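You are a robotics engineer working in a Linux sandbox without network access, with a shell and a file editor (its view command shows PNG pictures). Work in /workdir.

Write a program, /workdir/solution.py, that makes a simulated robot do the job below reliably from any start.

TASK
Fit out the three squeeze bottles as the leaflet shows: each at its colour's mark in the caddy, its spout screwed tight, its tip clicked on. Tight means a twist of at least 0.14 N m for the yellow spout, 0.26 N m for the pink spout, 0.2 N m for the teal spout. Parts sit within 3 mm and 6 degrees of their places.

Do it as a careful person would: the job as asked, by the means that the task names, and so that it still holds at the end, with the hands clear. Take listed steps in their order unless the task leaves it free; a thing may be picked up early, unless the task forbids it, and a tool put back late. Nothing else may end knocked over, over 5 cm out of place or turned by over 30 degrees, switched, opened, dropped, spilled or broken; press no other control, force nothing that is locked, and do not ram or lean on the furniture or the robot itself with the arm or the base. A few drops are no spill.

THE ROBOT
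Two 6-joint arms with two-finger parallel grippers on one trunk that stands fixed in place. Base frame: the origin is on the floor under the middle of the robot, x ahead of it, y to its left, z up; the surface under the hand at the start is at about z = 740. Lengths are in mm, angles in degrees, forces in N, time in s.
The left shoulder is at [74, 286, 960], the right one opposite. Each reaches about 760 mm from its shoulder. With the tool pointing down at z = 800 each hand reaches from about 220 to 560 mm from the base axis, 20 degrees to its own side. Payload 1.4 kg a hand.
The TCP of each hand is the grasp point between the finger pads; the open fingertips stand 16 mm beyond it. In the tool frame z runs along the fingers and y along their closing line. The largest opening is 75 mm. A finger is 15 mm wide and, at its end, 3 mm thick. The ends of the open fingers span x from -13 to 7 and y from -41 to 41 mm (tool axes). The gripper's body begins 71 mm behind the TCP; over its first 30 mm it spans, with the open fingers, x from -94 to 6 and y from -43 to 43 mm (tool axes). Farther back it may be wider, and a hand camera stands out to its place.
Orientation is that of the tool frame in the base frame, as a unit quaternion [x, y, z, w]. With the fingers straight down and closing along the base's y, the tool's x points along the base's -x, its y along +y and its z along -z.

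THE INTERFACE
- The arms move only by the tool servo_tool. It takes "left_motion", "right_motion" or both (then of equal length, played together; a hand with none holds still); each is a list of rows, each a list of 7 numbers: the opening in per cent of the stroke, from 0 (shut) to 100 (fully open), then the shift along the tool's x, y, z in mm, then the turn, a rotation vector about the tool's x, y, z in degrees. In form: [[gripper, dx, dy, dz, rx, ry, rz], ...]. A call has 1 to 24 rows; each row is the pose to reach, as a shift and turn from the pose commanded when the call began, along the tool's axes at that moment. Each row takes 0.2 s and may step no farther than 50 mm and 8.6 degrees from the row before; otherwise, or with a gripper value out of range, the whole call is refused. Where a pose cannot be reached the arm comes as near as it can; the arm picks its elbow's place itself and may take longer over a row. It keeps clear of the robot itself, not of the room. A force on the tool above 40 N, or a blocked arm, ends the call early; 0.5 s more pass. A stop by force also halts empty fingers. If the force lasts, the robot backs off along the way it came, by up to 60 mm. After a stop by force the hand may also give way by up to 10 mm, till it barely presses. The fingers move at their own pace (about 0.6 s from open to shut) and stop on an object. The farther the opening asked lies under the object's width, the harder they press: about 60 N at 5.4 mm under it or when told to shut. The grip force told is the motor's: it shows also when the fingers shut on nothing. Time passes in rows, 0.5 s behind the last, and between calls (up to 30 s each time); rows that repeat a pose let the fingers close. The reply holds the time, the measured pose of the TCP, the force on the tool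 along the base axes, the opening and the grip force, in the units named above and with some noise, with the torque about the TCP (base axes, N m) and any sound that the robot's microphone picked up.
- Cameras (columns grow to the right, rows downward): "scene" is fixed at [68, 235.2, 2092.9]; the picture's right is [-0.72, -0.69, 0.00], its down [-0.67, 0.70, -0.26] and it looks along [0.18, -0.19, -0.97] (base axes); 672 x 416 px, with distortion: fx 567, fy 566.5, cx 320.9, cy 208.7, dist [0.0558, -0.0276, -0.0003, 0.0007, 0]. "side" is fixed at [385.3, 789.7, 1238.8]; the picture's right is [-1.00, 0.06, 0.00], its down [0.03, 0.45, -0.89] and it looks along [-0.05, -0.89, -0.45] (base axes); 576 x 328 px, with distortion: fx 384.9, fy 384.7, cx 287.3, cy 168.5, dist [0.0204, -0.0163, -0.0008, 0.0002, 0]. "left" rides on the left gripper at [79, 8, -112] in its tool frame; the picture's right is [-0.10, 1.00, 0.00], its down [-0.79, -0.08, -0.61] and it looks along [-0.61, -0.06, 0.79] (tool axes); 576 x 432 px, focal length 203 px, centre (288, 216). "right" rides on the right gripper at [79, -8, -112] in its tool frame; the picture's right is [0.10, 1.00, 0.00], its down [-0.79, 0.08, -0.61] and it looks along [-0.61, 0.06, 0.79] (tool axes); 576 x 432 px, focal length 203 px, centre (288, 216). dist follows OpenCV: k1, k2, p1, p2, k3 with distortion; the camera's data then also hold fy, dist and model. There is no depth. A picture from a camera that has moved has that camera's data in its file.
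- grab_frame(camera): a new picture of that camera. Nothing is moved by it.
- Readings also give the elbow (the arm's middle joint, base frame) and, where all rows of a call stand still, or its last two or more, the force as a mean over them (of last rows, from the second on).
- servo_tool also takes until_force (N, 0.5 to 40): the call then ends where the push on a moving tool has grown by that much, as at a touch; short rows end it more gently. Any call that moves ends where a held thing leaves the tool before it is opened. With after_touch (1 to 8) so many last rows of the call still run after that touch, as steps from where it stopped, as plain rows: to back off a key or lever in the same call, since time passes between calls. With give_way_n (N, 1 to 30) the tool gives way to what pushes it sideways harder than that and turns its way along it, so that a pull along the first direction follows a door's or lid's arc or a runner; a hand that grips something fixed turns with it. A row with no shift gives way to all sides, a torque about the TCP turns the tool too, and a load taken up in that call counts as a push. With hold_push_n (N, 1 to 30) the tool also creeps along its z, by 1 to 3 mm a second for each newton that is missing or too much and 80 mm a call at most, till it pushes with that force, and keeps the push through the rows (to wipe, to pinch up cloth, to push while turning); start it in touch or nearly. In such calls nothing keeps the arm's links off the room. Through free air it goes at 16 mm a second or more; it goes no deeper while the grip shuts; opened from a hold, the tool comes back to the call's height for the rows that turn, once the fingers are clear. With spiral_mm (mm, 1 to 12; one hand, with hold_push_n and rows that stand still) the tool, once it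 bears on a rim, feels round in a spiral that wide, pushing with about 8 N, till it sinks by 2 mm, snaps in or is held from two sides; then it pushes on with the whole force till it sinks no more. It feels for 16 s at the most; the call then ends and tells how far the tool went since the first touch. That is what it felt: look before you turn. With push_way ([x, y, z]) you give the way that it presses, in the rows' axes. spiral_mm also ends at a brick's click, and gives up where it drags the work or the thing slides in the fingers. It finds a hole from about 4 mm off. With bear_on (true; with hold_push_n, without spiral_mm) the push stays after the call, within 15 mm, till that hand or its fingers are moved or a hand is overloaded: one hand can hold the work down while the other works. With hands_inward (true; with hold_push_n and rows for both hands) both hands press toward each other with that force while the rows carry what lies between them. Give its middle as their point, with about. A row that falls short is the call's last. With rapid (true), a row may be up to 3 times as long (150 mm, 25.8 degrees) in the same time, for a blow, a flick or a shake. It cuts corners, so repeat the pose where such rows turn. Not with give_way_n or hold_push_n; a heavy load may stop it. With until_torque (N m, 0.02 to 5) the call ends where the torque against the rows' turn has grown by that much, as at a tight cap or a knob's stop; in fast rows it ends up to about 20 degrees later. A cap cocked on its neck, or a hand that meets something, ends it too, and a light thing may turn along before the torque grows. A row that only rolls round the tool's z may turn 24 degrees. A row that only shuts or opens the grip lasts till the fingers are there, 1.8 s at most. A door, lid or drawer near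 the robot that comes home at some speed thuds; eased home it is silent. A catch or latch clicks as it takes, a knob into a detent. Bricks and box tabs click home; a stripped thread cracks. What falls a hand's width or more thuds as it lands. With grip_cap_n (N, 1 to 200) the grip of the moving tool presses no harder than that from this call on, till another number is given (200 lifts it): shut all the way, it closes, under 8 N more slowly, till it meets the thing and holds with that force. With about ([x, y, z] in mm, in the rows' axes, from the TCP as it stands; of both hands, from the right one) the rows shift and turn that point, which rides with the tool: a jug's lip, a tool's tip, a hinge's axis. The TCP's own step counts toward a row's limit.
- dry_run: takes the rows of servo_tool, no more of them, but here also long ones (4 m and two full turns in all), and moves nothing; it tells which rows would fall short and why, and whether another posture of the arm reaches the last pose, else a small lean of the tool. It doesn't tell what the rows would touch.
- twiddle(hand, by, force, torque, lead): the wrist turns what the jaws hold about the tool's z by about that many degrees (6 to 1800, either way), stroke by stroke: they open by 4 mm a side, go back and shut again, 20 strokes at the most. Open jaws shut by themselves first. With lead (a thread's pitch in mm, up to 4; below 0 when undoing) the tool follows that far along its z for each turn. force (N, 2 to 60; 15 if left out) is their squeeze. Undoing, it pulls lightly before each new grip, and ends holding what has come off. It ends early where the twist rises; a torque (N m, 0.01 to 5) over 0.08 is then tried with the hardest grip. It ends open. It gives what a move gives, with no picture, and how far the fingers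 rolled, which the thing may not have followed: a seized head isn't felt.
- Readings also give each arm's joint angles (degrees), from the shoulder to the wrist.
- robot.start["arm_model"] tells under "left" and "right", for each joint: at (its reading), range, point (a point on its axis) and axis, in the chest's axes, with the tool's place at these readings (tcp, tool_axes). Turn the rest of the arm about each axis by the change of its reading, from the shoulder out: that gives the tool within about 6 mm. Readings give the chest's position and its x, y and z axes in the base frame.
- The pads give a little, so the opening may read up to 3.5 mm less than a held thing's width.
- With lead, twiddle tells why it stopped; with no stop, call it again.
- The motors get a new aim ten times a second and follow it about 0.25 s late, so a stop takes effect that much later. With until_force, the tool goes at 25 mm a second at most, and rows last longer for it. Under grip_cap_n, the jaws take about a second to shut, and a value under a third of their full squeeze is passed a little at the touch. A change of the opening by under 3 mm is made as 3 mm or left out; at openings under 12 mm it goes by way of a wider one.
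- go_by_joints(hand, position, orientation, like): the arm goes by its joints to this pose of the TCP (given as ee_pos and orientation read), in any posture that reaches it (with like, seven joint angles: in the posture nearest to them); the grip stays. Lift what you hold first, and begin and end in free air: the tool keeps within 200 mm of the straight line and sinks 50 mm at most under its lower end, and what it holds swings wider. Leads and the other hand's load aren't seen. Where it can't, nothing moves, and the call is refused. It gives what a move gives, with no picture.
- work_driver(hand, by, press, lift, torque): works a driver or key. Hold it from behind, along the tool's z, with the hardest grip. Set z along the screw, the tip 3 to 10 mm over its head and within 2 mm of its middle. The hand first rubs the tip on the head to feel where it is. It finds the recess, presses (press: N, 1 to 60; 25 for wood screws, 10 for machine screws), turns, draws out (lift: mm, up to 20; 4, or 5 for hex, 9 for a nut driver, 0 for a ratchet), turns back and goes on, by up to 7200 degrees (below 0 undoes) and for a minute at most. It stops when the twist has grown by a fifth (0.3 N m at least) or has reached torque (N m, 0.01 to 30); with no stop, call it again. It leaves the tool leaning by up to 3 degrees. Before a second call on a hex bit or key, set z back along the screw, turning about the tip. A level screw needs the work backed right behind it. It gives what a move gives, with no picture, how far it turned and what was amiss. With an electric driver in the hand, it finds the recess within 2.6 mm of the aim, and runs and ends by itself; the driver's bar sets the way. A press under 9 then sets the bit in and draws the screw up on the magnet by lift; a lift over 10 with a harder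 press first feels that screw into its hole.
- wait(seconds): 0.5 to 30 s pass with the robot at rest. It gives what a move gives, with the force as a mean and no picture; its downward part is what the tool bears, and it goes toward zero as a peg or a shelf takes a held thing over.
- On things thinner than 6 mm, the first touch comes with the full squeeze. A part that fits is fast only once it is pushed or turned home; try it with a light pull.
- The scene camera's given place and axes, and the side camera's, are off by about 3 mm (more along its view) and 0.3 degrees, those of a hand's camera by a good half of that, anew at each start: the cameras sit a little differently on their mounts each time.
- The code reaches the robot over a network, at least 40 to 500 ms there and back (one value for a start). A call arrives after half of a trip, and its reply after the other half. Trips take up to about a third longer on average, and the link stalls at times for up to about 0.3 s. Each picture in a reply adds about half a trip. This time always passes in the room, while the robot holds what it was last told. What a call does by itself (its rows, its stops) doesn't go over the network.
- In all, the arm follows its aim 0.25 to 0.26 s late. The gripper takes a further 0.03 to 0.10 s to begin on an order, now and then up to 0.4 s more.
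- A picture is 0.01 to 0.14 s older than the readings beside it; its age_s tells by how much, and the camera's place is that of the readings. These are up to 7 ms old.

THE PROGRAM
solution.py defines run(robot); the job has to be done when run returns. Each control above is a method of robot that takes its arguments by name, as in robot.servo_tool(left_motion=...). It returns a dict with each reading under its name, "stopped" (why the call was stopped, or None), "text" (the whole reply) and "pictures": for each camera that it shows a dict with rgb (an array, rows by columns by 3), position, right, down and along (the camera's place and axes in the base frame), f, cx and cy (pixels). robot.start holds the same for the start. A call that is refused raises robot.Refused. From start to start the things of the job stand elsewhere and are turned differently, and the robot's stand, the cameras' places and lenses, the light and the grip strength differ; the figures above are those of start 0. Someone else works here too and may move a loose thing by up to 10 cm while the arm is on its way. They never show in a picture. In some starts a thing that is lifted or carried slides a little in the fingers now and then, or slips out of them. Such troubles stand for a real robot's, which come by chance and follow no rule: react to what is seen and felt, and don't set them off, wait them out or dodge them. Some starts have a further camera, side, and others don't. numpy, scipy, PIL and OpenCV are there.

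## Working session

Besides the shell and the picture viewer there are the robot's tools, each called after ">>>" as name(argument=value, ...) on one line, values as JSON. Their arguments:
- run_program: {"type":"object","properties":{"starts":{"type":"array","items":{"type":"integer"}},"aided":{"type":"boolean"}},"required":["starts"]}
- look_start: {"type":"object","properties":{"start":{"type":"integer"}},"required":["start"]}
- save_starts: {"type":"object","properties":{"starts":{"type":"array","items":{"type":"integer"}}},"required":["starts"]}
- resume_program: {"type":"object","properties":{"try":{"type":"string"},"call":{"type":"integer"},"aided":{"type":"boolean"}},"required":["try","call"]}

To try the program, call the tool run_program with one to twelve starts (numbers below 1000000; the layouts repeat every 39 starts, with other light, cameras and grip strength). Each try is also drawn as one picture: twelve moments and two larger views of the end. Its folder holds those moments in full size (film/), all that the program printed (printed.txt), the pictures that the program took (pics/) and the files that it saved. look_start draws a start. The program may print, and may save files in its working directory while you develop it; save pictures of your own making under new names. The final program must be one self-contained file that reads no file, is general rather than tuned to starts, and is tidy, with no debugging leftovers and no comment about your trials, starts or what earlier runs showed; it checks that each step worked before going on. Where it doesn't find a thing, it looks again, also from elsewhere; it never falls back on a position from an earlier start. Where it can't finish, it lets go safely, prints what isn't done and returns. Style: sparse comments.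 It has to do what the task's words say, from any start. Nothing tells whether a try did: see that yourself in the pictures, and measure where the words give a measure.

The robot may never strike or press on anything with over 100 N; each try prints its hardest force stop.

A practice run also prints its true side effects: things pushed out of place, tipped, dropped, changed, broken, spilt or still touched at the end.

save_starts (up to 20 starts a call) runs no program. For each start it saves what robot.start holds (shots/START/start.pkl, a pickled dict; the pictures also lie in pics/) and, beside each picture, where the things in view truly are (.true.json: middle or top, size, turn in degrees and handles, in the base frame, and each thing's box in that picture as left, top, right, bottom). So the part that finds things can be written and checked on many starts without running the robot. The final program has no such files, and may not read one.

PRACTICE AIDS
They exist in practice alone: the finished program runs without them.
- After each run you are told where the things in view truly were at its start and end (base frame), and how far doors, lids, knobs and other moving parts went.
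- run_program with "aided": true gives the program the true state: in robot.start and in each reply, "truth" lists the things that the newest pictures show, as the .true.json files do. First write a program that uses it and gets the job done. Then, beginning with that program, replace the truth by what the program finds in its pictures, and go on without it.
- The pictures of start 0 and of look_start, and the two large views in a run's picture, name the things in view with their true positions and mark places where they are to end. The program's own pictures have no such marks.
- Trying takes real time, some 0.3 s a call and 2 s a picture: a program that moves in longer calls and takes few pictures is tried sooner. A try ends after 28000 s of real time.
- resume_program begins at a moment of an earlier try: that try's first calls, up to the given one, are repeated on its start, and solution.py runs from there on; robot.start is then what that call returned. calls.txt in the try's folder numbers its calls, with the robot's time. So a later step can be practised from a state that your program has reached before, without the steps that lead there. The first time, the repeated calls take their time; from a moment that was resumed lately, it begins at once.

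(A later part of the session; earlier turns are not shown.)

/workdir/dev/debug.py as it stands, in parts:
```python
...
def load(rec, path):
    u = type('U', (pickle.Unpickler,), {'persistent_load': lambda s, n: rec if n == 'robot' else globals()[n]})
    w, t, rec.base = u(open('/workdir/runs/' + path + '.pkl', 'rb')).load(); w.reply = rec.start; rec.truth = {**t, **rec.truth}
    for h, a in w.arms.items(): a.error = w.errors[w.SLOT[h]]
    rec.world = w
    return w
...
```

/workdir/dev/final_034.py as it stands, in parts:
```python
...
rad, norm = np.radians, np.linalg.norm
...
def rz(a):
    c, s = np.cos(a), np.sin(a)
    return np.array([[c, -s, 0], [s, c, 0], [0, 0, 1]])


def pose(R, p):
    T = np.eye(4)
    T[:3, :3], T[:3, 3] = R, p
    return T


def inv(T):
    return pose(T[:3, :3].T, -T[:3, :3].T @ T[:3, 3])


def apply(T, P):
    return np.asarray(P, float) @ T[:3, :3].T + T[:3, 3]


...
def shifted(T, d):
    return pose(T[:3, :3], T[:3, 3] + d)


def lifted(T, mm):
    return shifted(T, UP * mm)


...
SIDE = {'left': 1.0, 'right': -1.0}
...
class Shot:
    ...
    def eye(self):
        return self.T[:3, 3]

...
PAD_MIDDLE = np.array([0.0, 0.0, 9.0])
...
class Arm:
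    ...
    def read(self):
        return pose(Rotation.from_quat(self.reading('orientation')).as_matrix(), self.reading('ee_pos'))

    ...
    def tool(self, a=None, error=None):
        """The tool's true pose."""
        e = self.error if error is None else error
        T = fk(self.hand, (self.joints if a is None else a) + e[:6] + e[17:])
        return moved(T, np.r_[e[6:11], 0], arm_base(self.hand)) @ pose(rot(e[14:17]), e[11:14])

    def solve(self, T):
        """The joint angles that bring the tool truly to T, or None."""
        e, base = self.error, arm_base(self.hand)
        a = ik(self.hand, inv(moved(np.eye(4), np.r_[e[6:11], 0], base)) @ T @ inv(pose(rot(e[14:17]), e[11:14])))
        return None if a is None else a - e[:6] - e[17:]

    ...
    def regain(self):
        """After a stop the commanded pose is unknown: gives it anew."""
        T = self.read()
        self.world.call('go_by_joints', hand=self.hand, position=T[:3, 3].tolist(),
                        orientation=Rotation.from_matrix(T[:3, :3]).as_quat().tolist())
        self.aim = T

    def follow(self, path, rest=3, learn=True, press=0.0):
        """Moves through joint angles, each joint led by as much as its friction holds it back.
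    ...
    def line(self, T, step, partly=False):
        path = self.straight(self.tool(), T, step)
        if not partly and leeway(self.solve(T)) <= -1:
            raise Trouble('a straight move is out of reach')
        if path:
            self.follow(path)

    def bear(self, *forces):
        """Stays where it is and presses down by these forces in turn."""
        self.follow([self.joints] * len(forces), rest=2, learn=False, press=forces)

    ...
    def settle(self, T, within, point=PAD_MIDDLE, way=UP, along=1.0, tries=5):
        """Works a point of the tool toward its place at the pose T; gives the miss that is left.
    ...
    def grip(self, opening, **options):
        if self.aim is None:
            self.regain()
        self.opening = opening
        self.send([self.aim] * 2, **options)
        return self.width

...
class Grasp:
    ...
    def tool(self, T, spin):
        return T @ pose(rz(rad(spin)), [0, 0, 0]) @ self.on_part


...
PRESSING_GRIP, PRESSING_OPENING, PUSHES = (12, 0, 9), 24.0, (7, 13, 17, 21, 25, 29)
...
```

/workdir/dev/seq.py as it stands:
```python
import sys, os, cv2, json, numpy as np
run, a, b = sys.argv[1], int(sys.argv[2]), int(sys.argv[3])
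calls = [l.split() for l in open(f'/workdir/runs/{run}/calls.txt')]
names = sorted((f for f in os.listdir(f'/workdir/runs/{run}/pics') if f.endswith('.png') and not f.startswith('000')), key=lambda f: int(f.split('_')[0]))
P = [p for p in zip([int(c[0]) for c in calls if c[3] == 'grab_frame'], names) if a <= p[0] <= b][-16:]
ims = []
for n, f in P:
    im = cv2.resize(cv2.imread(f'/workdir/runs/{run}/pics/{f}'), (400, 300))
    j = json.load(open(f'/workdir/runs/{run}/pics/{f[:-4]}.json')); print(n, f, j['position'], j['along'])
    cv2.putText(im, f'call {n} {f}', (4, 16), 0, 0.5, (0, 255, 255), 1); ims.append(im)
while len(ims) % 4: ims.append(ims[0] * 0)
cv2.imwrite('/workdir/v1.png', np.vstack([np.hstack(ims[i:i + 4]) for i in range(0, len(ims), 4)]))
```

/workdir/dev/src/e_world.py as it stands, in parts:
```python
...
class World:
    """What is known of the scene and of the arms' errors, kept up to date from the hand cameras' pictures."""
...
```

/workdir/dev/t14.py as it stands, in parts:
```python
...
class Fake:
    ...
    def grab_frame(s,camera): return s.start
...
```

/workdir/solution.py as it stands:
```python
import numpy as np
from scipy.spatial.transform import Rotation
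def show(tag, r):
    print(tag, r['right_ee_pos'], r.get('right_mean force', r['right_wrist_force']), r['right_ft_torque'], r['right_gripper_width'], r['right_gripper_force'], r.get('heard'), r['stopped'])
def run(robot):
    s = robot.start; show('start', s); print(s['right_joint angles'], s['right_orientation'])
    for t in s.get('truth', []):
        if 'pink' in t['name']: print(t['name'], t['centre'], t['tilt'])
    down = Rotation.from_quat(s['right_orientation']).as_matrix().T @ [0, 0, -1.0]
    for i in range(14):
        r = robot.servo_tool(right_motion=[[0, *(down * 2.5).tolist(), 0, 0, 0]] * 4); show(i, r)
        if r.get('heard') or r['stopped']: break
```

>>> resume_program(try="034_start1004", call=802, aided=true)

```text
start 1004: the program ran to its end; ended at 1642 s after 12 calls; force stops 0; side effects: sq pink tip is still touched; picture: runs/037_start1004/film.png
truly, at the start (base frame, mm): bottle caddy middle [485.0, 14.0, 767.0], turned 62.0 degrees; yellow squeeze bottle middle [410.0, 161.0, 801.0], turned -2.0 degrees; pink squeeze bottle middle [518.0, 191.0, 801.0], turned 159.0 degrees; teal squeeze bottle middle [377.0, 348.0, 761.0], turned 178.0 degrees; yellow spout middle [504.0, -233.0, 765.0], turned -1.0 degrees; yellow tip middle [371.0, -31.0, 755.0], turned -62.0 degrees; pink spout middle [362.0, -189.0, 765.0], turned -102.0 degrees; pink tip middle [307.0, 111.0, 746.0], turned 42.0 degrees; teal spout middle [457.0, -167.0, 765.0], turned 6.0 degrees; teal tip middle [348.0, 38.0, 755.0], turned 79.0 degrees; bottle board middle [417.0, 8.0, 744.0], turned -91.0 degrees; bottle leaflet middle [726.0, -89.0, 873.0], turned -94.0 degrees
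truly, at the end (base frame, mm): bottle caddy middle [411.0, -63.0, 767.0], turned -18.0 degrees; yellow squeeze bottle middle [351.0, -45.0, 809.0], turned -16.0 degrees; pink squeeze bottle middle [411.0, -62.0, 809.0], turned 92.0 degrees; teal squeeze bottle middle [470.0, -82.0, 809.0], turned -6.0 degrees; yellow spout middle [351.0, -45.0, 870.0], turned 51.0 degrees; yellow tip middle [351.0, -44.0, 890.0], turned -80.0 degrees; pink spout middle [412.0, -62.0, 870.0], turned 51.0 degrees; pink tip middle [412.0, -62.0, 890.0], turned 52.0 degrees; teal spout middle [470.0, -82.0, 870.0], turned -152.0 degrees; teal tip middle [470.0, -82.0, 890.0], turned -58.0 degrees; bottle board middle [417.0, 8.0, 744.0], turned -91.0 degrees; bottle leaflet middle [726.0, -89.0, 873.0], turned -94.0 degrees
start [409.4, -68.3, 892.7] [-0.81, -0.83, 26.94] [0.09, -0.06, -0.03] 11.5 56.9 None None
[34.0, 38.9, 0.0, 71.5, 63.3, 92.4, 4.6] [-0.253, 0.966, -0.001, 0.059]
pink squeeze bottle [410.0, -63.0, 809.0] 0
pink spout [410.0, -63.0, 870.0] 0
pink tip [410.0, -63.0, 889.0] 0
0 [409.4, -68.3, 891.9] [-1.21, -0.36, 27.05] [0.08, -0.09, -0.02] 11.5 56.7 None None
1 [409.6, -68.5, 891.8] [-0.08, 0.18, 27.98] [0.08, -0.04, -0.03] 11.5 56.7 None None
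2 [409.7, -68.3, 891.5] [1.21, 0.62, 29.81] [0.05, -0.03, -0.08] 11.5 56.6 None None
3 [409.7, -68.2, 891.4] [1.02, 0.84, 30.78] [0.1, -0.01, -0.02] 11.5 56.8 None None
4 [409.5, -68.0, 891.3] [0.94, 0.36, 31.8] [0.05, -0.02, -0.01] 11.5 57.1 None None
5 [409.7, -68.1, 891.2] [0.99, 0.38, 32.63] [0.06, 0.0, 0.0] 11.5 57.1 None None
6 [409.7, -67.8, 891.1] [0.96, 0.78, 33.5] [0.04, 0.01, -0.04] 11.5 56.4 None None
7 [409.9, -67.8, 890.9] [1.09, 0.93, 35.11] [-0.05, 0.04, -0.04] 11.5 57.2 None None
8 [410.6, -67.6, 890.7] [0.85, 0.5, 34.91] [0.02, 0.03, -0.01] 11.5 56.8 None None
9 [411.1, -67.3, 890.2] [0.76, 0.29, 36.38] [0.05, -0.02, 0.0] 11.5 56.7 None None
10 [411.2, -66.9, 889.8] [0.38, 0.06, 37.33] [0.07, 0.0, -0.02] 11.5 57.3 None None
11 [413.7, -65.1, 898.1] [-0.6, 0.0, 7.6] [0.06, -0.01, 0.02] 11.5 57.1 None stopped in row 1 (right hand): the arm was blocked; the commanded pose is now the measured one
```

```bash
cd /workdir; cat > dev/probe2.py <<'EOF'
import numpy as np
from scipy.spatial.transform import Rotation
def show(tag, r):
    print(tag, r['right_ee_pos'], np.round(r.get('right_mean force', r['right_wrist_force'])), r['right_gripper_width'], r.get('heard'), r['stopped'])
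def run(robot):
    r = robot.start
    down = Rotation.from_quat(r['right_orientation']).as_matrix().T @ [0, 0, -1.0]
    def move(mm, g, **k): return robot.servo_tool(right_motion=[[g, *(down * mm).tolist(), 0, 0, 0]] * 4, **k)
    fz = lambda r: r.get('right_mean force', r['right_wrist_force'])[2]
    for rise in (0, 3, 3):
        while fz(r) > 3: r = move(-min(12, fz(r)), 0)
        show('unloaded', r); z = r['right_ee_pos'][2]
        r = move(0, 32); show('open', r)
        while r['right_ee_pos'][2] < z + rise - 0.7: r = move(-2, 32)
        show('raised', r)
        r = move(0, 0, grip_cap_n=60); show('gripped', r)
        while fz(r) < 26 and not r.get('heard') and not r['stopped']:
            r = move(8, 0); show('  push', r)
        if r.get('heard'): return
EOF
cp dev/probe2.py solution.py
```

```text
(no output)
```

>>> resume_program(try="034_start1004", call=802, aided=true)

```text
start 1004: the program ran to its end; ended at 1728 s after 67 calls; force stops 0; side effects: sq pink tip is still touched; picture: runs/038_start1004/film.png
truly, at the start (base frame, mm): bottle caddy middle [485.0, 14.0, 767.0], turned 62.0 degrees; yellow squeeze bottle middle [410.0, 161.0, 801.0], turned -2.0 degrees; pink squeeze bottle middle [518.0, 191.0, 801.0], turned 159.0 degrees; teal squeeze bottle middle [377.0, 348.0, 761.0], turned 178.0 degrees; yellow spout middle [504.0, -233.0, 765.0], turned -1.0 degrees; yellow tip middle [371.0, -31.0, 755.0], turned -62.0 degrees; pink spout middle [362.0, -189.0, 765.0], turned -102.0 degrees; pink tip middle [307.0, 111.0, 746.0], turned 42.0 degrees; teal spout middle [457.0, -167.0, 765.0], turned 6.0 degrees; teal tip middle [348.0, 38.0, 755.0], turned 79.0 degrees; bottle board middle [417.0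, 8.0, 744.0], turned -91.0 degrees; bottle leaflet middle [726.0, -89.0, 873.0], turned -94.0 degrees
truly, at the end (base frame, mm): bottle caddy middle [411.0, -62.0, 767.0], turned -18.0 degrees; yellow squeeze bottle middle [351.0, -44.0, 809.0], turned -16.0 degrees; pink squeeze bottle middle [412.0, -61.0, 809.0], turned 95.0 degrees; teal squeeze bottle middle [470.0, -81.0, 809.0], turned -6.0 degrees; yellow spout middle [351.0, -44.0, 870.0], turned 51.0 degrees; yellow tip middle [351.0, -43.0, 890.0], turned -80.0 degrees; pink spout middle [412.0, -60.0, 870.0], turned 54.0 degrees; pink tip middle [413.0, -60.0, 890.0], turned 55.0 degrees; teal spout middle [470.0, -81.0, 870.0], turned -152.0 degrees; teal tip middle [470.0, -81.0, 890.0], turned -58.0 degrees; bottle board middle [417.0, 8.0, 744.0], turned -91.0 degrees; bottle leaflet middle [726.0, -89.0, 873.0], turned -94.0 degrees
unloaded [410.5, -67.6, 900.9] [-2. -2.  3.] 11.5 None None
open [396.3, -76.9, 894.6] [-1. -1.  1.] 23.6 None None
raised [392.8, -79.4, 900.6] [-4. -3. -1.] 23.6 None None
gripped [393.3, -79.5, 902.5] [-5. -3. -1.] 0.0 None None
  push [393.8, -79.2, 901.7] [1. 1. 4.] 0.0 None None
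  push [391.4, -81.1, 900.1] [3. 2. 9.] 0.0 None None
  push [390.1, -81.8, 898.2] [ 3.  2. 11.] 0.0 None None
  push [390.3, -81.9, 897.3] [ 2.  1. 14.] 0.0 None None
  push [390.1, -81.8, 896.1] [ 2.  1. 16.] 0.0 None None
  push [390.1, -81.7, 895.2] [ 1.  1. 18.] 0.0 None None
  push [389.6, -81.9, 893.1] [ 1.  1. 21.] 0.0 None None
  push [390.4, -81.6, 892.4] [ 0.  0. 23.] 0.0 None None
  push [389.6, -82.0, 890.8] [-1. -0. 26.] 0.0 None None
  push [389.4, -82.3, 890.0] [-1. -0. 28.] 0.0 None None
unloaded [390.1, -81.5, 896.5] [-4. -3.  2.] 0.0 None None
open [391.0, -81.7, 897.9] [-4. -3.  2.] 23.8 None None
raised [391.5, -82.0, 898.9] [-4. -4. -0.] 24.0 None None
gripped [391.8, -81.6, 898.9] [-3. -2.  0.] 0.0 None None
  push [392.1, -81.2, 898.1] [2. 1. 6.] 0.0 None None
  push [391.2, -82.8, 897.3] [ 3.  1. 10.] 0.0 None None
  push [391.6, -82.9, 896.4] [ 3.  1. 13.] 0.0 None None
  push [391.4, -82.9, 895.5] [ 3.  1. 15.] 0.0 None None
  push [391.7, -83.0, 894.6] [ 2.  0. 17.] 0.0 None None
  push [392.0, -83.3, 893.6] [ 1.  0. 20.] 0.0 None None
  push [392.2, -83.1, 892.5] [ 1. -0. 22.] 0.0 None None
  push [392.1, -83.5, 890.5] [ 0. -1. 25.] 0.0 None None
  push [391.9, -83.6, 889.3] [ 0. -1. 27.] 0.0 None None
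unloaded [392.1, -83.6, 895.4] [-4. -3.  3.] 0.0 None None
open [392.7, -84.2, 897.4] [-3. -3.  3.] 23.8 None None
raised [393.6, -83.8, 898.0] [-4. -3.  0.] 24.0 None None
gripped [392.9, -83.5, 896.9] [-4. -3.  0.] 0.0 None None
  push [393.1, -83.4, 896.1] [1. 0. 6.] 0.0 None None
  push [391.3, -84.4, 895.3] [ 3.  1. 10.] 0.0 None None
  push [391.2, -84.2, 894.4] [ 3.  1. 12.] 0.0 None None
  push [391.4, -84.1, 893.4] [ 2.  1. 15.] 0.0 None None
  push [391.9, -84.3, 892.0] [ 2.  0. 18.] 0.0 None None
  push [392.1, -83.8, 890.8] [ 1.  0. 20.] 0.0 None None
  push [392.5, -83.8, 890.0] [ 1. -0. 22.] 0.0 None None
  push [391.8, -84.3, 888.5] [ 0. -1. 25.] 0.0 None None
  push [391.6, -84.4, 887.4] [-0. -1. 27.] 0.0 None None
```

```bash
cd /workdir; sed -n 60,135p dev/src/e_world.py; cat > dev/probe3.py <<'EOF'


def run(robot):
    world = World(robot)
    arm = world.arms['right']
    def show(tag):
        r = world.reply
        print(tag, r['right_ee_pos'], np.round(r.get('right_mean force', r['right_wrist_force'])), r['right_gripper_width'], r.get('heard'), r['stopped'])
    arm.opening = 0.0
    arm.regain(); show('regained')
    arm.bear(0); show('unloaded')
    T = arm.tool()
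    T = lifted(T, 900.0 - T[2, 3])
    for rise in RISES:
        arm.grip(24.0); show('open')
        arm.line(lifted(T, 14), 5); arm.line(lifted(T, rise), 5); arm.settle(lifted(T, rise), 0.9); show('placed')
        arm.grip(0, grip_cap_n=60); show('gripped')
        for push in PUSHES:
            arm.bear(push - 3, push); show('  push %d' % push)
            if world.reply.get('heard'): return
        arm.bear(push / 2, 0); show('unloaded')
RISES = (0, 3.5, 6)
EOF
cat dev/final_034.py dev/probe3.py > solution.py
```

```text
def landmarks():
    rim = circle(36)
    holes = [(rim * HOLE_RADIUS + [x, 0, CADDY_HALF[2]], cross(UP, rim), -rim) for x in HOLES.values()]
    top = polyline(rectangle(*CADDY_HALF), 4)
    return {'board': (polyline(rectangle(*BOARD_HALF - [1.6, 1.6, 0]), 5), GREY, 15.0),
            'caddy': ([np.vstack(k) for k in zip(top, *holes)], WOOD, 12.0)}


class World:
    """What is known of the scene and of the arms' errors, kept up to date from the hand cameras' pictures."""

    LANDMARKS = landmarks()
    SLOT = {'left': slice(0, 23), 'right': slice(23, 46), 'board': slice(46, 52), 'caddy': slice(52, 58)}

    def __init__(self, robot):
        self.robot, self.reply = robot, robot.start
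        self.errors = np.zeros(58)
        self.spread = np.diag(np.r_[ARM_SPREAD, ARM_SPREAD, np.full(12, 1e-4)] ** 2)
        self.arms = {hand: Arm(self, hand, self.errors[self.SLOT[hand]]) for hand in SIDE}
        self.places = {'board': None, 'caddy': None, 'leaflet': None}
        self.parts = {(colour, shape): Part(colour, shape) for shape in (BOTTLE, SPOUT, TIP) for colour in HOLES}
        self.reserved = np.zeros((0, 3))
        self.station, self.carried_to, self.marks_read, self.finished = None, [], False, False
        for hand, arm in self.arms.items():
            shot = Shot(robot.start['pictures'][hand])
            shot.T = arm.given_camera = inv(arm.read()) @ shot.T
            arm.camera, arm.blank = calibrate_mount(shot, arm.width), shot
            shot.cover(hand_pieces(arm.width), 6)

    def call(self, name, **arguments):
        try:
            self.reply = getattr(self.robot, name)(**arguments)
        except self.robot.Refused as refusal:
            raise Trouble(f'{name} was refused: {refusal}')
        for arm in self.arms.values():
            if arm.engaged and arm.engaged.shape is TIP and 'snap' in str(self.reply.get('heard')):
                arm.engaged.snapped = True
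        self.update_parts()
        return self.reply

    def update_parts(self):
        for part in self.parts.values():
            if part.on_caddy is not None:
                part.T = self.places['caddy'] @ part.on_caddy
        for arm in self.arms.values():
            if arm.held:
                arm.held.T = arm.tool() @ arm.grasp

    def other(self, arm):
        return self.arms['left' if arm.hand == 'right' else 'right']

    def under(self, part):
        return self.parts[part.colour, BOTTLE if part.shape is SPOUT else SPOUT]

    def fitted(self):
        return [part for part in self.parts.values() if part.on_caddy is not None]

    def loose(self):
        return [part for part in self.parts.values() if part.T is not None and part.on_caddy is None]

    def fix(self, part, T):
        part.T, part.on_caddy = T, inv(self.places['caddy']) @ T

    def set_place(self, name, T, spread):
        slot = self.SLOT[name]
        self.places[name] = T
        self.spread[slot, :] = self.spread[:, slot] = 0
        self.spread[slot, slot] = np.diag(np.maximum(spread, 1e-4) ** 2)

    def loosen(self, name, mm, degrees):
        slot = self.SLOT[name]
        self.spread[slot, slot] += np.diag(np.array([mm, mm, 0, 0, 0, rad(degrees)]) ** 2)

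    def shift_caddy(self, shift):
        self.places['caddy'] = shifted(self.places['caddy'], shift)
```

>>> resume_program(try="034_start1004", call=802, aided=true)

```text
start 1004: the program crashed; ended at 1624 s after 0 calls; force stops 0; side effects: sq pink tip is still touched; picture: runs/039_start1004/film.png
truly, at the start (base frame, mm): bottle caddy middle [485.0, 14.0, 767.0], turned 62.0 degrees; yellow squeeze bottle middle [410.0, 161.0, 801.0], turned -2.0 degrees; pink squeeze bottle middle [518.0, 191.0, 801.0], turned 159.0 degrees; teal squeeze bottle middle [377.0, 348.0, 761.0], turned 178.0 degrees; yellow spout middle [504.0, -233.0, 765.0], turned -1.0 degrees; yellow tip middle [371.0, -31.0, 755.0], turned -62.0 degrees; pink spout middle [362.0, -189.0, 765.0], turned -102.0 degrees; pink tip middle [307.0, 111.0, 746.0], turned 42.0 degrees; teal spout middle [457.0, -167.0, 765.0], turned 6.0 degrees; teal tip middle [348.0, 38.0, 755.0], turned 79.0 degrees; bottle board middle [417.0, 8.0, 744.0], turned -91.0 degrees; bottle leaflet middle [726.0, -89.0, 873.0], turned -94.0 degrees
truly, at the end (base frame, mm): bottle caddy middle [410.0, -63.0, 767.0], turned -18.0 degrees; yellow squeeze bottle middle [351.0, -45.0, 809.0], turned -16.0 degrees; pink squeeze bottle middle [410.0, -63.0, 809.0], turned 92.0 degrees; teal squeeze bottle middle [469.0, -82.0, 809.0], turned -6.0 degrees; yellow spout middle [351.0, -45.0, 870.0], turned 51.0 degrees; yellow tip middle [351.0, -45.0, 890.0], turned -80.0 degrees; pink spout middle [410.0, -63.0, 870.0], turned 51.0 degrees; pink tip middle [410.0, -63.0, 889.0], turned 52.0 degrees; teal spout middle [469.0, -82.0, 870.0], turned -152.0 degrees; teal tip middle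 [470.0, -82.0, 890.0], turned -58.0 degrees; bottle board middle [417.0, 8.0, 744.0], turned -91.0 degrees; bottle leaflet middle [726.0, -89.0, 873.0], turned -94.0 degrees
Traceback (most recent call last):
  File "solution.py", line 2759, in run
    world = World(robot)
  File "solution.py", line 1034, in __init__
    shot = Shot(robot.start['pictures'][hand])
                ~~~~~~~~~~~~~~~~~~~~~~~^^^^^^
KeyError: 'left'
```

```bash
cd /workdir; python - <<'EOF'
s = open('dev/probe3.py').read()
s = s.replace("    world = World(robot)\n", "    robot.start['pictures'] = {h: robot.grab_frame(camera=h)['pictures'][h] for h in SIDE}\n    world = World(robot)\n")
open('dev/probe3.py', 'w').write(s)
EOF
cat dev/final_034.py dev/probe3.py > solution.py
```

```text
(no output)
```

>>> resume_program(try="034_start1004", call=802, aided=true)

```text
start 1004: the program ran to its end; ended at 1686 s after 42 calls; force stops 0; side effects: sq pink tip is still touched; picture: runs/040_start1004/film.png
truly, at the start (base frame, mm): bottle caddy middle [485.0, 14.0, 767.0], turned 62.0 degrees; yellow squeeze bottle middle [410.0, 161.0, 801.0], turned -2.0 degrees; pink squeeze bottle middle [518.0, 191.0, 801.0], turned 159.0 degrees; teal squeeze bottle middle [377.0, 348.0, 761.0], turned 178.0 degrees; yellow spout middle [504.0, -233.0, 765.0], turned -1.0 degrees; yellow tip middle [371.0, -31.0, 755.0], turned -62.0 degrees; pink spout middle [362.0, -189.0, 765.0], turned -102.0 degrees; pink tip middle [307.0, 111.0, 746.0], turned 42.0 degrees; teal spout middle [457.0, -167.0, 765.0], turned 6.0 degrees; teal tip middle [348.0, 38.0, 755.0], turned 79.0 degrees; bottle board middle [417.0, 8.0, 744.0], turned -91.0 degrees; bottle leaflet middle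 [726.0, -89.0, 873.0], turned -94.0 degrees
truly, at the end (base frame, mm): bottle caddy middle [411.0, -63.0, 767.0], turned -18.0 degrees; yellow squeeze bottle middle [351.0, -45.0, 809.0], turned -16.0 degrees; pink squeeze bottle middle [411.0, -62.0, 809.0], turned 92.0 degrees; teal squeeze bottle middle [470.0, -82.0, 809.0], turned -6.0 degrees; yellow spout middle [351.0, -45.0, 870.0], turned 51.0 degrees; yellow tip middle [351.0, -45.0, 890.0], turned -80.0 degrees; pink spout middle [411.0, -63.0, 870.0], turned 50.0 degrees; pink tip middle [412.0, -63.0, 890.0], turned 51.0 degrees; teal spout middle [470.0, -82.0, 870.0], turned -152.0 degrees; teal tip middle [470.0, -82.0, 890.0], turned -58.0 degrees; bottle board middle [417.0, 8.0, 744.0], turned -91.0 degrees; bottle leaflet middle [726.0, -89.0, 873.0], turned -94.0 degrees
regained [411.9, -66.6, 899.8] [-1. -1.  6.] 11.5 None None
unloaded [412.2, -66.3, 900.4] [-0.  0.  4.] 11.5 None None
open [412.1, -66.1, 900.4] [1. 0. 1.] 23.6 None None
placed [412.7, -67.0, 900.4] [1. 1. 1.] 23.6 None None
gripped [412.6, -67.0, 900.3] [1. 1. 1.] 11.5 None None
  push 7 [412.3, -66.9, 899.8] [-1. -1.  4.] 11.5 None None
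  push 13 [412.0, -66.7, 898.9] [-1.  0. 10.] 11.5 None None
  push 17 [412.0, -66.6, 898.4] [ 0.  1. 16.] 11.5 None None
  push 21 [411.4, -66.3, 898.0] [-0. -0. 19.] 11.5 None None
  push 25 [411.2, -66.2, 897.5] [-1. -1. 23.] 11.5 None None
  push 29 [409.6, -66.7, 894.0] [-1. -1. 26.] 11.5 None None
unloaded [412.3, -65.8, 899.8] [0. 0. 6.] 11.5 None None
open [412.2, -65.7, 899.8] [-0. -0.  1.] 23.6 None None
placed [412.5, -66.6, 903.8] [1. 1. 1.] 23.6 None None
gripped [412.5, -66.7, 903.7] [1. 1. 1.] 11.5 None None
  push 7 [412.3, -66.4, 903.0] [2. 1. 6.] 11.5 None None
  push 13 [411.9, -66.4, 902.2] [-0. -0. 10.] 11.5 None None
  push 17 [411.8, -66.1, 901.7] [ 1.  0. 16.] 11.5 None None
  push 21 [411.7, -65.8, 901.1] [-0. -0. 19.] 11.5 None None
  push 25 [411.5, -65.9, 900.7] [-0. -0. 23.] 11.5 None None
  push 29 [409.9, -66.2, 898.0] [-1. -1. 27.] 11.5 None None
unloaded [412.5, -65.5, 903.3] [-1. -0.  5.] 11.5 None None
open [412.4, -65.2, 903.3] [-1. -1.  0.] 23.6 None None
placed [413.1, -67.4, 908.3] [-0. -1. -0.] 23.6 None None
gripped [413.0, -67.0, 908.4] [-1. -1. -0.] 11.5 None None
  push 7 [412.9, -66.8, 907.4] [0. 0. 3.] 11.5 None None
  push 13 [412.7, -66.7, 906.3] [-1. -0. 10.] 11.5 None None
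  push 17 [412.4, -66.3, 905.8] [-0. -0. 14.] 11.5 None None
  push 21 [412.4, -66.4, 905.4] [-0. -0. 18.] 11.5 None None
  push 25 [412.5, -66.1, 904.9] [-2. -1. 23.] 11.5 None None
  push 29 [411.1, -67.1, 902.6] [-1. -1. 27.] 11.5 None None
unloaded [413.5, -66.4, 907.4] [-1. -0.  6.] 11.5 None None
```

```bash
cd /workdir; cat > dev/probe3.py <<'EOF'


def run(robot):
    robot.start['pictures'] = {h: robot.grab_frame(camera=h)['pictures'][h] for h in SIDE}
    world = World(robot)
    arm = world.arms['right']
    def show(tag, look=False):
        r = world.reply
        print(tag, r['right_ee_pos'], np.round(r.get('right_mean force', r['right_wrist_force'])), r['right_ft_torque'][2], r['right_gripper_width'], r.get('heard'), r['stopped'])
        if look:
            tr = robot.grab_frame(camera='right')['truth']
            print('     ', [(t['name'][5:], t['centre'], t['yaw'], t['tilt']) for t in tr if 'pink' in t['name']])
            return tr
    arm.opening = 0.0
    arm.regain()
    arm.bear(0); tr = show('unloaded', True)
    print([t for t in tr if t['name'] in ('pink tip', 'teal tip', 'pink spout')])
    T = arm.tool()
    T = lifted(T, 903.0 - T[2, 3])
    arm.grip(24.0)
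    arm.line(lifted(T, 14), 5); show('open', True); arm.line(T, 5); arm.settle(T, 0.9)
    arm.grip(0, grip_cap_n=60); show('gripped')
    for rise in 6, 13, 20:
        arm.line(lifted(T, rise), 4); show('lifted', True)
    arm.line(T, 4); show('down', True)
    S = pose(np.eye(3), apply(T, PAD_MIDDLE))
    for d in 10, 20, 30:
        arm.follow([arm.solve(S @ pose(rz(-rad(d)), [0, 0, 0]) @ inv(S) @ T)], learn=False, press=12); show('turned', d == 30)
    for push in PUSHES[2:]:
        arm.bear(push - 3, push); show('  push %d' % push)
    arm.bear(14, 0); arm.grip(24.0); show('end', True)
EOF
cat dev/final_034.py dev/probe3.py > solution.py
```

```text
(no output)
```

>>> resume_program(try="034_start1004", call=802, aided=true)

```text
start 1004: the program ran to its end; ended at 1665 s after 34 calls; force stops 0; side effects: none; picture: runs/041_start1004/film.png
truly, at the start (base frame, mm): bottle caddy middle [485.0, 14.0, 767.0], turned 62.0 degrees; yellow squeeze bottle middle [410.0, 161.0, 801.0], turned -2.0 degrees; pink squeeze bottle middle [518.0, 191.0, 801.0], turned 159.0 degrees; teal squeeze bottle middle [377.0, 348.0, 761.0], turned 178.0 degrees; yellow spout middle [504.0, -233.0, 765.0], turned -1.0 degrees; yellow tip middle [371.0, -31.0, 755.0], turned -62.0 degrees; pink spout middle [362.0, -189.0, 765.0], turned -102.0 degrees; pink tip middle [307.0, 111.0, 746.0], turned 42.0 degrees; teal spout middle [457.0, -167.0, 765.0], turned 6.0 degrees; teal tip middle [348.0, 38.0, 755.0], turned 79.0 degrees; bottle board middle [417.0, 8.0, 744.0], turned -91.0 degrees; bottle leaflet middle [726.0, -89.0, 873.0], turned -94.0 degrees
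truly, at the end (base frame, mm): bottle caddy middle [411.0, -63.0, 767.0], turned -18.0 degrees; yellow squeeze bottle middle [351.0, -45.0, 809.0], turned -16.0 degrees; pink squeeze bottle middle [411.0, -62.0, 809.0], turned 90.0 degrees; teal squeeze bottle middle [470.0, -82.0, 809.0], turned -6.0 degrees; yellow spout middle [351.0, -45.0, 870.0], turned 51.0 degrees; yellow tip middle [351.0, -45.0, 890.0], turned -80.0 degrees; pink spout middle [411.0, -62.0, 870.0], turned 49.0 degrees; pink tip middle [411.0, -62.0, 890.0], turned 22.0 degrees; teal spout middle [470.0, -82.0, 870.0], turned -152.0 degrees; teal tip middle [470.0, -82.0, 890.0], turned -58.0 degrees; bottle board middle [417.0, 8.0, 744.0], turned -91.0 degrees; bottle leaflet middle [726.0, -89.0, 873.0], turned -94.0 degrees
d [412.1, -66.0, 900.3] [0. 0. 3.] -0.02 11.5 None None
      [('squeeze bottle', [410.0, -63.0, 809.0], 92.0, 0), ('spout', [410.0, -63.0, 870.0], 51.0, 0), ('tip', [410.0, -63.0, 890.0], 52.0, 0)]
[{'name': 'pink spout', 'centre': [410.0, -63.0, 870.0], 'size': [32.0, 32.0, 42.0], 'yaw': 51.0, 'tilt': 0, 'foot_top_z': [849.0, 891.0]}, {'name': 'pink tip', 'centre': [410.0, -63.0, 890.0], 'size': [13.0, 13.0, 19.0], 'yaw': 52.0, 'tilt': 0, 'foot_top_z': [880.0, 900.0]}, {'name': 'teal tip', 'centre': [470.0, -82.0, 890.0], 'size': [13.0, 13.0, 19.0], 'yaw': -58.0, 'tilt': 0, 'foot_top_z': [881.0, 900.0]}]
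open [411.1, -67.5, 913.7] [-1. -0. -2.] 0.0 23.6 None None
      [('squeeze bottle', [410.0, -63.0, 809.0], 92.0, 0), ('spout', [410.0, -63.0, 870.0], 51.0, 0), ('tip', [410.0, -63.0, 890.0], 52.0, 0)]
gripped [410.0, -67.4, 904.4] [1. 1. 0.] -0.07 11.5 None None
lifted [410.9, -66.5, 907.8] [-2. -2. -2.] 0.01 11.5 None None
      [('squeeze bottle', [411.0, -62.0, 813.0], 92.0, 0), ('spout', [411.0, -63.0, 874.0], 51.0, 0), ('tip', [411.0, -63.0, 893.0], 52.0, 0)]
lifted [411.0, -66.5, 916.2] [-1. -1. -2.] -0.01 11.5 None None
      [('squeeze bottle', [411.0, -62.0, 821.0], 92.0, 0), ('spout', [411.0, -63.0, 882.0], 51.0, 0), ('tip', [411.0, -63.0, 901.0], 52.0, 0)]
lifted [410.8, -66.7, 923.0] [-0. -0. -2.] -0.02 11.5 None None
      [('squeeze bottle', [411.0, -62.0, 828.0], 92.0, 0), ('spout', [411.0, -63.0, 889.0], 51.0, 0), ('tip', [411.0, -63.0, 908.0], 52.0, 0)]
down [410.1, -67.0, 903.6] [1. 1. 5.] 0.02 11.5 None None
      [('squeeze bottle', [410.0, -63.0, 809.0], 92.0, 0), ('spout', [410.0, -63.0, 870.0], 51.0, 0), ('tip', [411.0, -63.0, 890.0], 52.0, 0)]
turned [411.5, -66.9, 902.3] [-3. -2. 12.] 0.04 11.5 None None
turned [410.7, -67.5, 902.8] [ 2.  2. 12.] 0.08 11.5 None None
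turned [411.4, -66.3, 902.2] [-3. -2. 11.] 0.02 11.5 None None
      [('squeeze bottle', [411.0, -62.0, 809.0], 90.0, 0), ('spout', [411.0, -62.0, 870.0], 49.0, 0), ('tip', [412.0, -62.0, 890.0], 22.0, 1)]
  push 17 [410.9, -66.1, 902.0] [-1. -0. 14.] -0.02 11.5 None None
  push 21 [410.4, -65.7, 901.5] [-1. -0. 19.] 0.02 11.5 None None
  push 25 [410.1, -65.6, 900.9] [-0. -0. 24.] 0.01 11.5 None None
  push 29 [408.9, -66.4, 897.2] [-1. -1. 26.] -0.03 11.5 None None
end [410.3, -64.9, 904.0] [-2. -2. -0.] 0.0 23.6 None None
      [('squeeze bottle', [411.0, -62.0, 809.0], 90.0, 0), ('spout', [411.0, -62.0, 870.0], 49.0, 0), ('tip', [411.0, -62.0, 890.0], 22.0, 0)]
```

```bash
cd /workdir; cp dev/final_034.py solution.py; cd dev; python - <<'EOF'
import pickle, numpy as np, re, glob, collections
H = collections.Counter(); S = collections.defaultdict(collections.Counter); shown = 0
for run in sorted(glob.glob('/workdir/runs/03[235]_*')):
    try: log = pickle.load(open(run + '/log.pkl', 'rb'))
    except Exception as e: continue
    def get(r, name):
        t = [t for t in r.get('truth', []) if t['name'] == name]
        return t and (int(t[0]['foot_top_z'][0]), int(t[0]['centre'][2]), int(t[0]['foot_top_z'][1]))
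    for i, (n, k, r) in enumerate(log):
        if not isinstance(r, dict): continue
        if r.get('heard'): H[str(r['heard'])] += 1
        if 'snap' in str(r.get('heard')):
            for c in ('pink', 'yellow', 'teal'):
                a, b = get(log[i - 1][2], c + ' tip'), get(r, c + ' tip')
                if a and b and a != b and b[1] < 890:
                    S['before ' + c][get(log[i - 6][2], c + ' spout'), get(log[i - 6][2], c + ' tip')] += 1
                    S['last push'][a] += 1; S['at snap'][b] += 1
    end = {}
    for n, k, r in log[-25:]:
        if isinstance(r, dict):
            for c in ('pink', 'yellow', 'teal'):
                if get(r, c + ' tip') and get(r, c + ' spout'): end[c] = (get(r, c + ' spout'), get(r, c + ' tip'))
    for c in end: S['end ' + c][end[c]] += 1
print(H)
for k in sorted(S): print(k, S[k].most_common(6))
EOF
```

```text
Counter({'snap': 78})
at snap [((879, 888, 898), 74), ((879, 889, 898), 4)]
before pink [(((849, 870, 891), (881, 890, 900)), 26)]
before teal [(((849, 870, 891), (881, 890, 900)), 26)]
before yellow [(((849, 870, 891), (881, 890, 900)), 26)]
end pink [(((849, 870, 891), (879, 889, 898)), 26), (((854, 875, 896), (737, 746, 755)), 1)]
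end teal [(((849, 870, 891), (879, 889, 898)), 25), (((844, 868, 891), (737, 746, 755)), 1), (((849, 870, 891), (880, 889, 899)), 1)]
end yellow [(((849, 870, 891), (879, 889, 898)), 26), (((854, 875, 896), (746, 755, 764)), 1)]
last push [((880, 889, 899), 41), ((880, 890, 899), 37)]
```

```bash
cd /workdir; sed -n 545,712p runs/034_start1004/calls.txt | awk '{printf "%s %s; ", $1,substr($4,1,1)}'; echo; python dev/seq.py 034_start1004 590 650 | cut -c1-20 | tr '\n' ' '
```

```text
545 s; 546 s; 547 s; 548 g; 549 s; 550 g; 551 s; 552 s; 553 s; 554 s; 555 s; 556 s; 557 s; 558 s; 559 s; 560 s; 561 s; 562 s; 563 s; 564 s; 565 s; 566 s; 567 s; 568 s; 569 s; 570 s; 571 s; 572 s; 573 s; 574 s; 575 s; 576 s; 577 s; 578 s; 579 s; 580 s; 581 s; 582 s; 583 s; 584 s; 585 g; 586 s; 587 s; 588 s; 589 g; 590 s; 591 g; 592 s; 593 s; 594 s; 595 s; 596 s; 597 s; 598 g; 599 s; 600 g; 601 s; 602 s; 603 s; 604 s; 605 s; 606 s; 607 s; 608 s; 609 s; 610 s; 611 s; 612 s; 613 s; 614 s; 615 s; 616 g; 617 s; 618 s; 619 g; 620 s; 621 g; 622 s; 623 g; 624 s; 625 s; 626 s; 627 s; 628 s; 629 s; 630 s; 631 s; 632 g; 633 s; 634 s; 635 g; 636 s; 637 s; 638 g; 639 s; 640 s; 641 g; 642 s; 643 s; 644 s; 645 s; 646 s; 647 s; 648 g; 649 g; 650 s; 651 s; 652 g; 653 s; 654 s; 655 g; 656 g; 657 s; 658 s; 659 g; 660 s; 661 s; 662 s; 663 g; 664 g; 665 s; 666 s; 667 g; 668 s; 669 s; 670 s; 671 g; 672 s; 673 g; 674 s; 675 g; 676 s; 677 s; 678 s; 679 s; 680 s; 681 s; 682 s; 683 s; 684 g; 685 s; 686 s; 687 g; 688 s; 689 g; 690 s; 691 s; 692 g; 693 s; 694 s; 695 s; 696 s; 697 s; 698 g; 699 g; 700 s; 701 s; 702 g; 703 s; 704 s; 705 s; 706 s; 707 g; 708 g; 709 s; 710 s; 711 g; 712 s; 
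591 648_left.png [48 598 655_right.png [3 600 657_right.png [3 616 674_left.png [49 619 677_left.png [26 621 679_left.png [27 623 681_left.png [27 632 690_left.png [26 635 693_left.png [43 638 696_right.png [4 641 699_right.png [2 648 706_left.png [43 649 707_right.png [2 
```

View /workdir/v1.png

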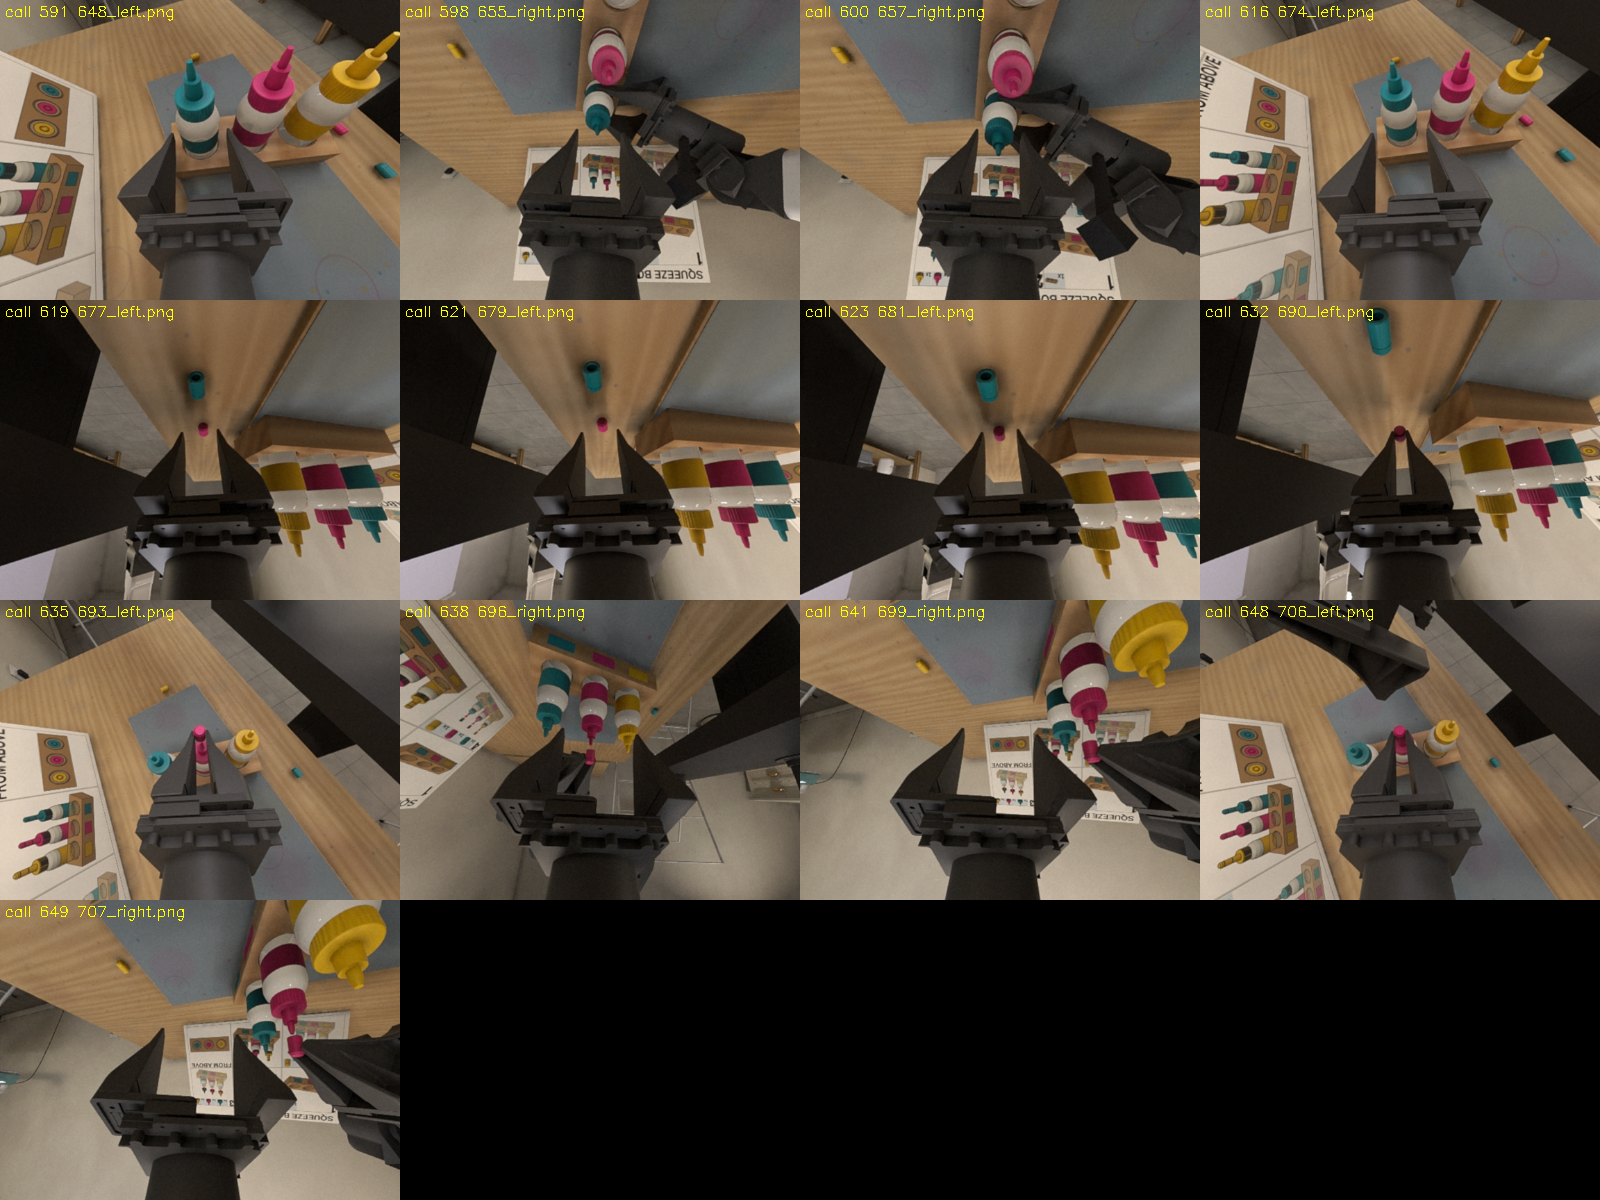

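```bash
cd /workdir/dev; python - <<'EOF'
import pickle, numpy as np, re, glob, collections
def get(r, name):
    t = [t for t in r.get('truth', []) if t['name'] == name]
    return t and (int(t[0]['foot_top_z'][0]), int(t[0]['centre'][2]), int(t[0]['foot_top_z'][1]))
E = collections.Counter()
for run in sorted(glob.glob('/workdir/runs/02[5-9]_*') + glob.glob('/workdir/runs/03[0-5]_*')):
    try: log = pickle.load(open(run + '/log.pkl', 'rb'))
    except Exception as e: continue
    log = [l for l in log if isinstance(l[2], dict)]
    for c in ('pink', 'yellow', 'teal'):
        seq = [(i, get(r, c + ' tip'), get(r, c + ' spout')) for i, (n, k, r) in enumerate(log) if get(r, c + ' tip') and get(r, c + ' spout')]
        if not seq or seq[-1][1][1] < 880: continue
        E[seq[-1][1], seq[-1][2]] += 1
        if seq[-1][1] != (879, 889, 898):
            print(run[-14:], c)
            prev = None
            for i, a, b in seq:
                r = log[i][2]
                if a[1] > 880 and a[1] < 893 and ((a, b) != prev or r.get('heard')):
                    h = 'left' if 'left_motion' in log[i][1] else 'right'
                    print('    ', i, a, b, r.get('heard'), np.round(r.get(h + '_mean force', r.get(h + '_wrist_force'))), r.get(h + '_gripper_width'))
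                prev = (a, b)
print(E)
EOF
```

```text
ns/026_start10 pink
     393 (882, 892, 902) (849, 871, 892) None [-1. -2.  0.] 12.2
     396 (881, 890, 900) (849, 870, 891) None [-2. -2.  0.] 22.1
     411 (880, 890, 900) (849, 870, 891) None [ 2. -2.  6.] 11.6
     413 (880, 890, 899) (849, 870, 891) None [-1.  0.  7.] 11.6
     417 (879, 889, 898) (849, 870, 891) snap [-0. -0. 16.] 11.6
     421 (879, 888, 898) (849, 870, 891) None [ 1.  0. 24.] 11.6
     427 (879, 889, 898) (849, 870, 891) None [-1.  1. 34.] 11.6
     428 (879, 889, 899) (849, 870, 891) None [ 0. -0.  0.] 22.1
     429 (880, 889, 899) (849, 870, 891) None [ 1. -0.  1.] 23.5
     466 (880, 889, 899) (849, 871, 892) None [ 0.  0. -0.] 11.6
     467 (879, 889, 899) (849, 870, 891) None [1. 2. 7.] 11.6
     469 (879, 889, 898) (849, 870, 891) None [ 1.  1. 11.] 11.6
     479 (879, 888, 898) (849, 870, 891) None [ 0.  1. 30.] 11.6
     481 (879, 889, 898) (849, 870, 891) None [-0.  0. 32.] 11.6
     483 (880, 889, 899) (849, 870, 891) None [0. 0. 1.] 23.5
ns/026_start20 yellow
     399 (881, 890, 900) (849, 870, 891) None [ 1. -1.  0.] 22.1
     412 (881, 891, 900) (849, 871, 892) None [-2.  1. -0.] 11.6
     413 (881, 890, 900) (849, 870, 892) None [-1.  1.  1.] 11.6
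     415 (880, 890, 899) (849, 870, 891) None [0. 0. 7.] 11.6
     419 (879, 889, 898) (849, 870, 891) snap [ 1.  0. 15.] 11.6
     421 (879, 888, 898) (849, 870, 891) None [ 1. -1. 21.] 11.6
     429 (879, 889, 898) (849, 870, 891) None [-0.  0. 35.] 11.6
     431 (880, 889, 899) (849, 870, 891) None [ 0. -1.  1.] 23.8
s/033_start108 teal
     794 (881, 890, 900) (849, 870, 891) None [-5. -0.  1.] 21.9
     810 (881, 890, 900) (849, 870, 891) snap [ 0.  1. 15.] 11.9
     832 (881, 890, 900) (849, 870, 891) snap [-0.  0. 18.] 11.6
     848 (880, 890, 899) (849, 870, 891) None [-2. -2.  9.] 11.6
     850 (879, 888, 898) (849, 870, 891) snap [-0. -0. 18.] 11.6
     851 (879, 889, 898) (849, 870, 891) None [-1. -1.  2.] 11.6
     852 (880, 889, 899) (849, 870, 891) None [-1. -0.  0.] 23.5
Counter({((879, 889, 898), (849, 870, 891)): 178, ((880, 889, 899), (849, 870, 891)): 3})
```

```bash
cd /workdir; cat > dev/probe3.py <<'EOF'


def run(robot):
    robot.start['pictures'] = {h: robot.grab_frame(camera=h)['pictures'][h] for h in SIDE}
    world = World(robot)
    arm = world.arms['right']
    def show(tag, c):
        r = world.reply
        tr = {t['name']: t for t in r['truth']}
        print(tag, r['right_ee_pos'], np.round(r.get('right_mean force', r['right_wrist_force'])), r['right_gripper_width'], r.get('heard'), r['stopped'],
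              [(int(t['foot_top_z'][0]), int(t['centre'][2]), int(t['foot_top_z'][1])) for t in (tr.get(c + ' spout'), tr.get(c + ' tip')) if t])
    show('start', 'pink')
    arm.opening = 0.0
    arm.regain()
    arm.bear(0)
    T = arm.tool()
    T = lifted(T, 902.0 - T[2, 3])
    arm.grip(24.0)
    arm.line(lifted(T, 25), 6)
    T = shifted(T, [58.5, -19, 0])
    arm.line(lifted(T, 25), 10); arm.settle(lifted(T, 22), 1.0); robot.grab_frame(camera='right')
    arm.line(T, 5); arm.settle(T, 0.9); show('placed', 'teal')
    arm.grip(0, grip_cap_n=60); show('gripped', 'teal')
    for push in 9, 12, 14, 16, 18, 21:
        arm.bear(push - 3, push); show('push %d' % push, 'teal')
        heard = world.reply.get('heard')
        arm.bear(push / 2, 0); show('   unloaded', 'teal')
        arm.line(lifted(T, 7), 3); show('   lifted', 'teal')
        arm.line(T, 3)
        if heard: break
    arm.grip(24.0); show('end', 'teal')
EOF
cat dev/final_034.py dev/probe3.py > solution.py
```

```text
(no output)
```

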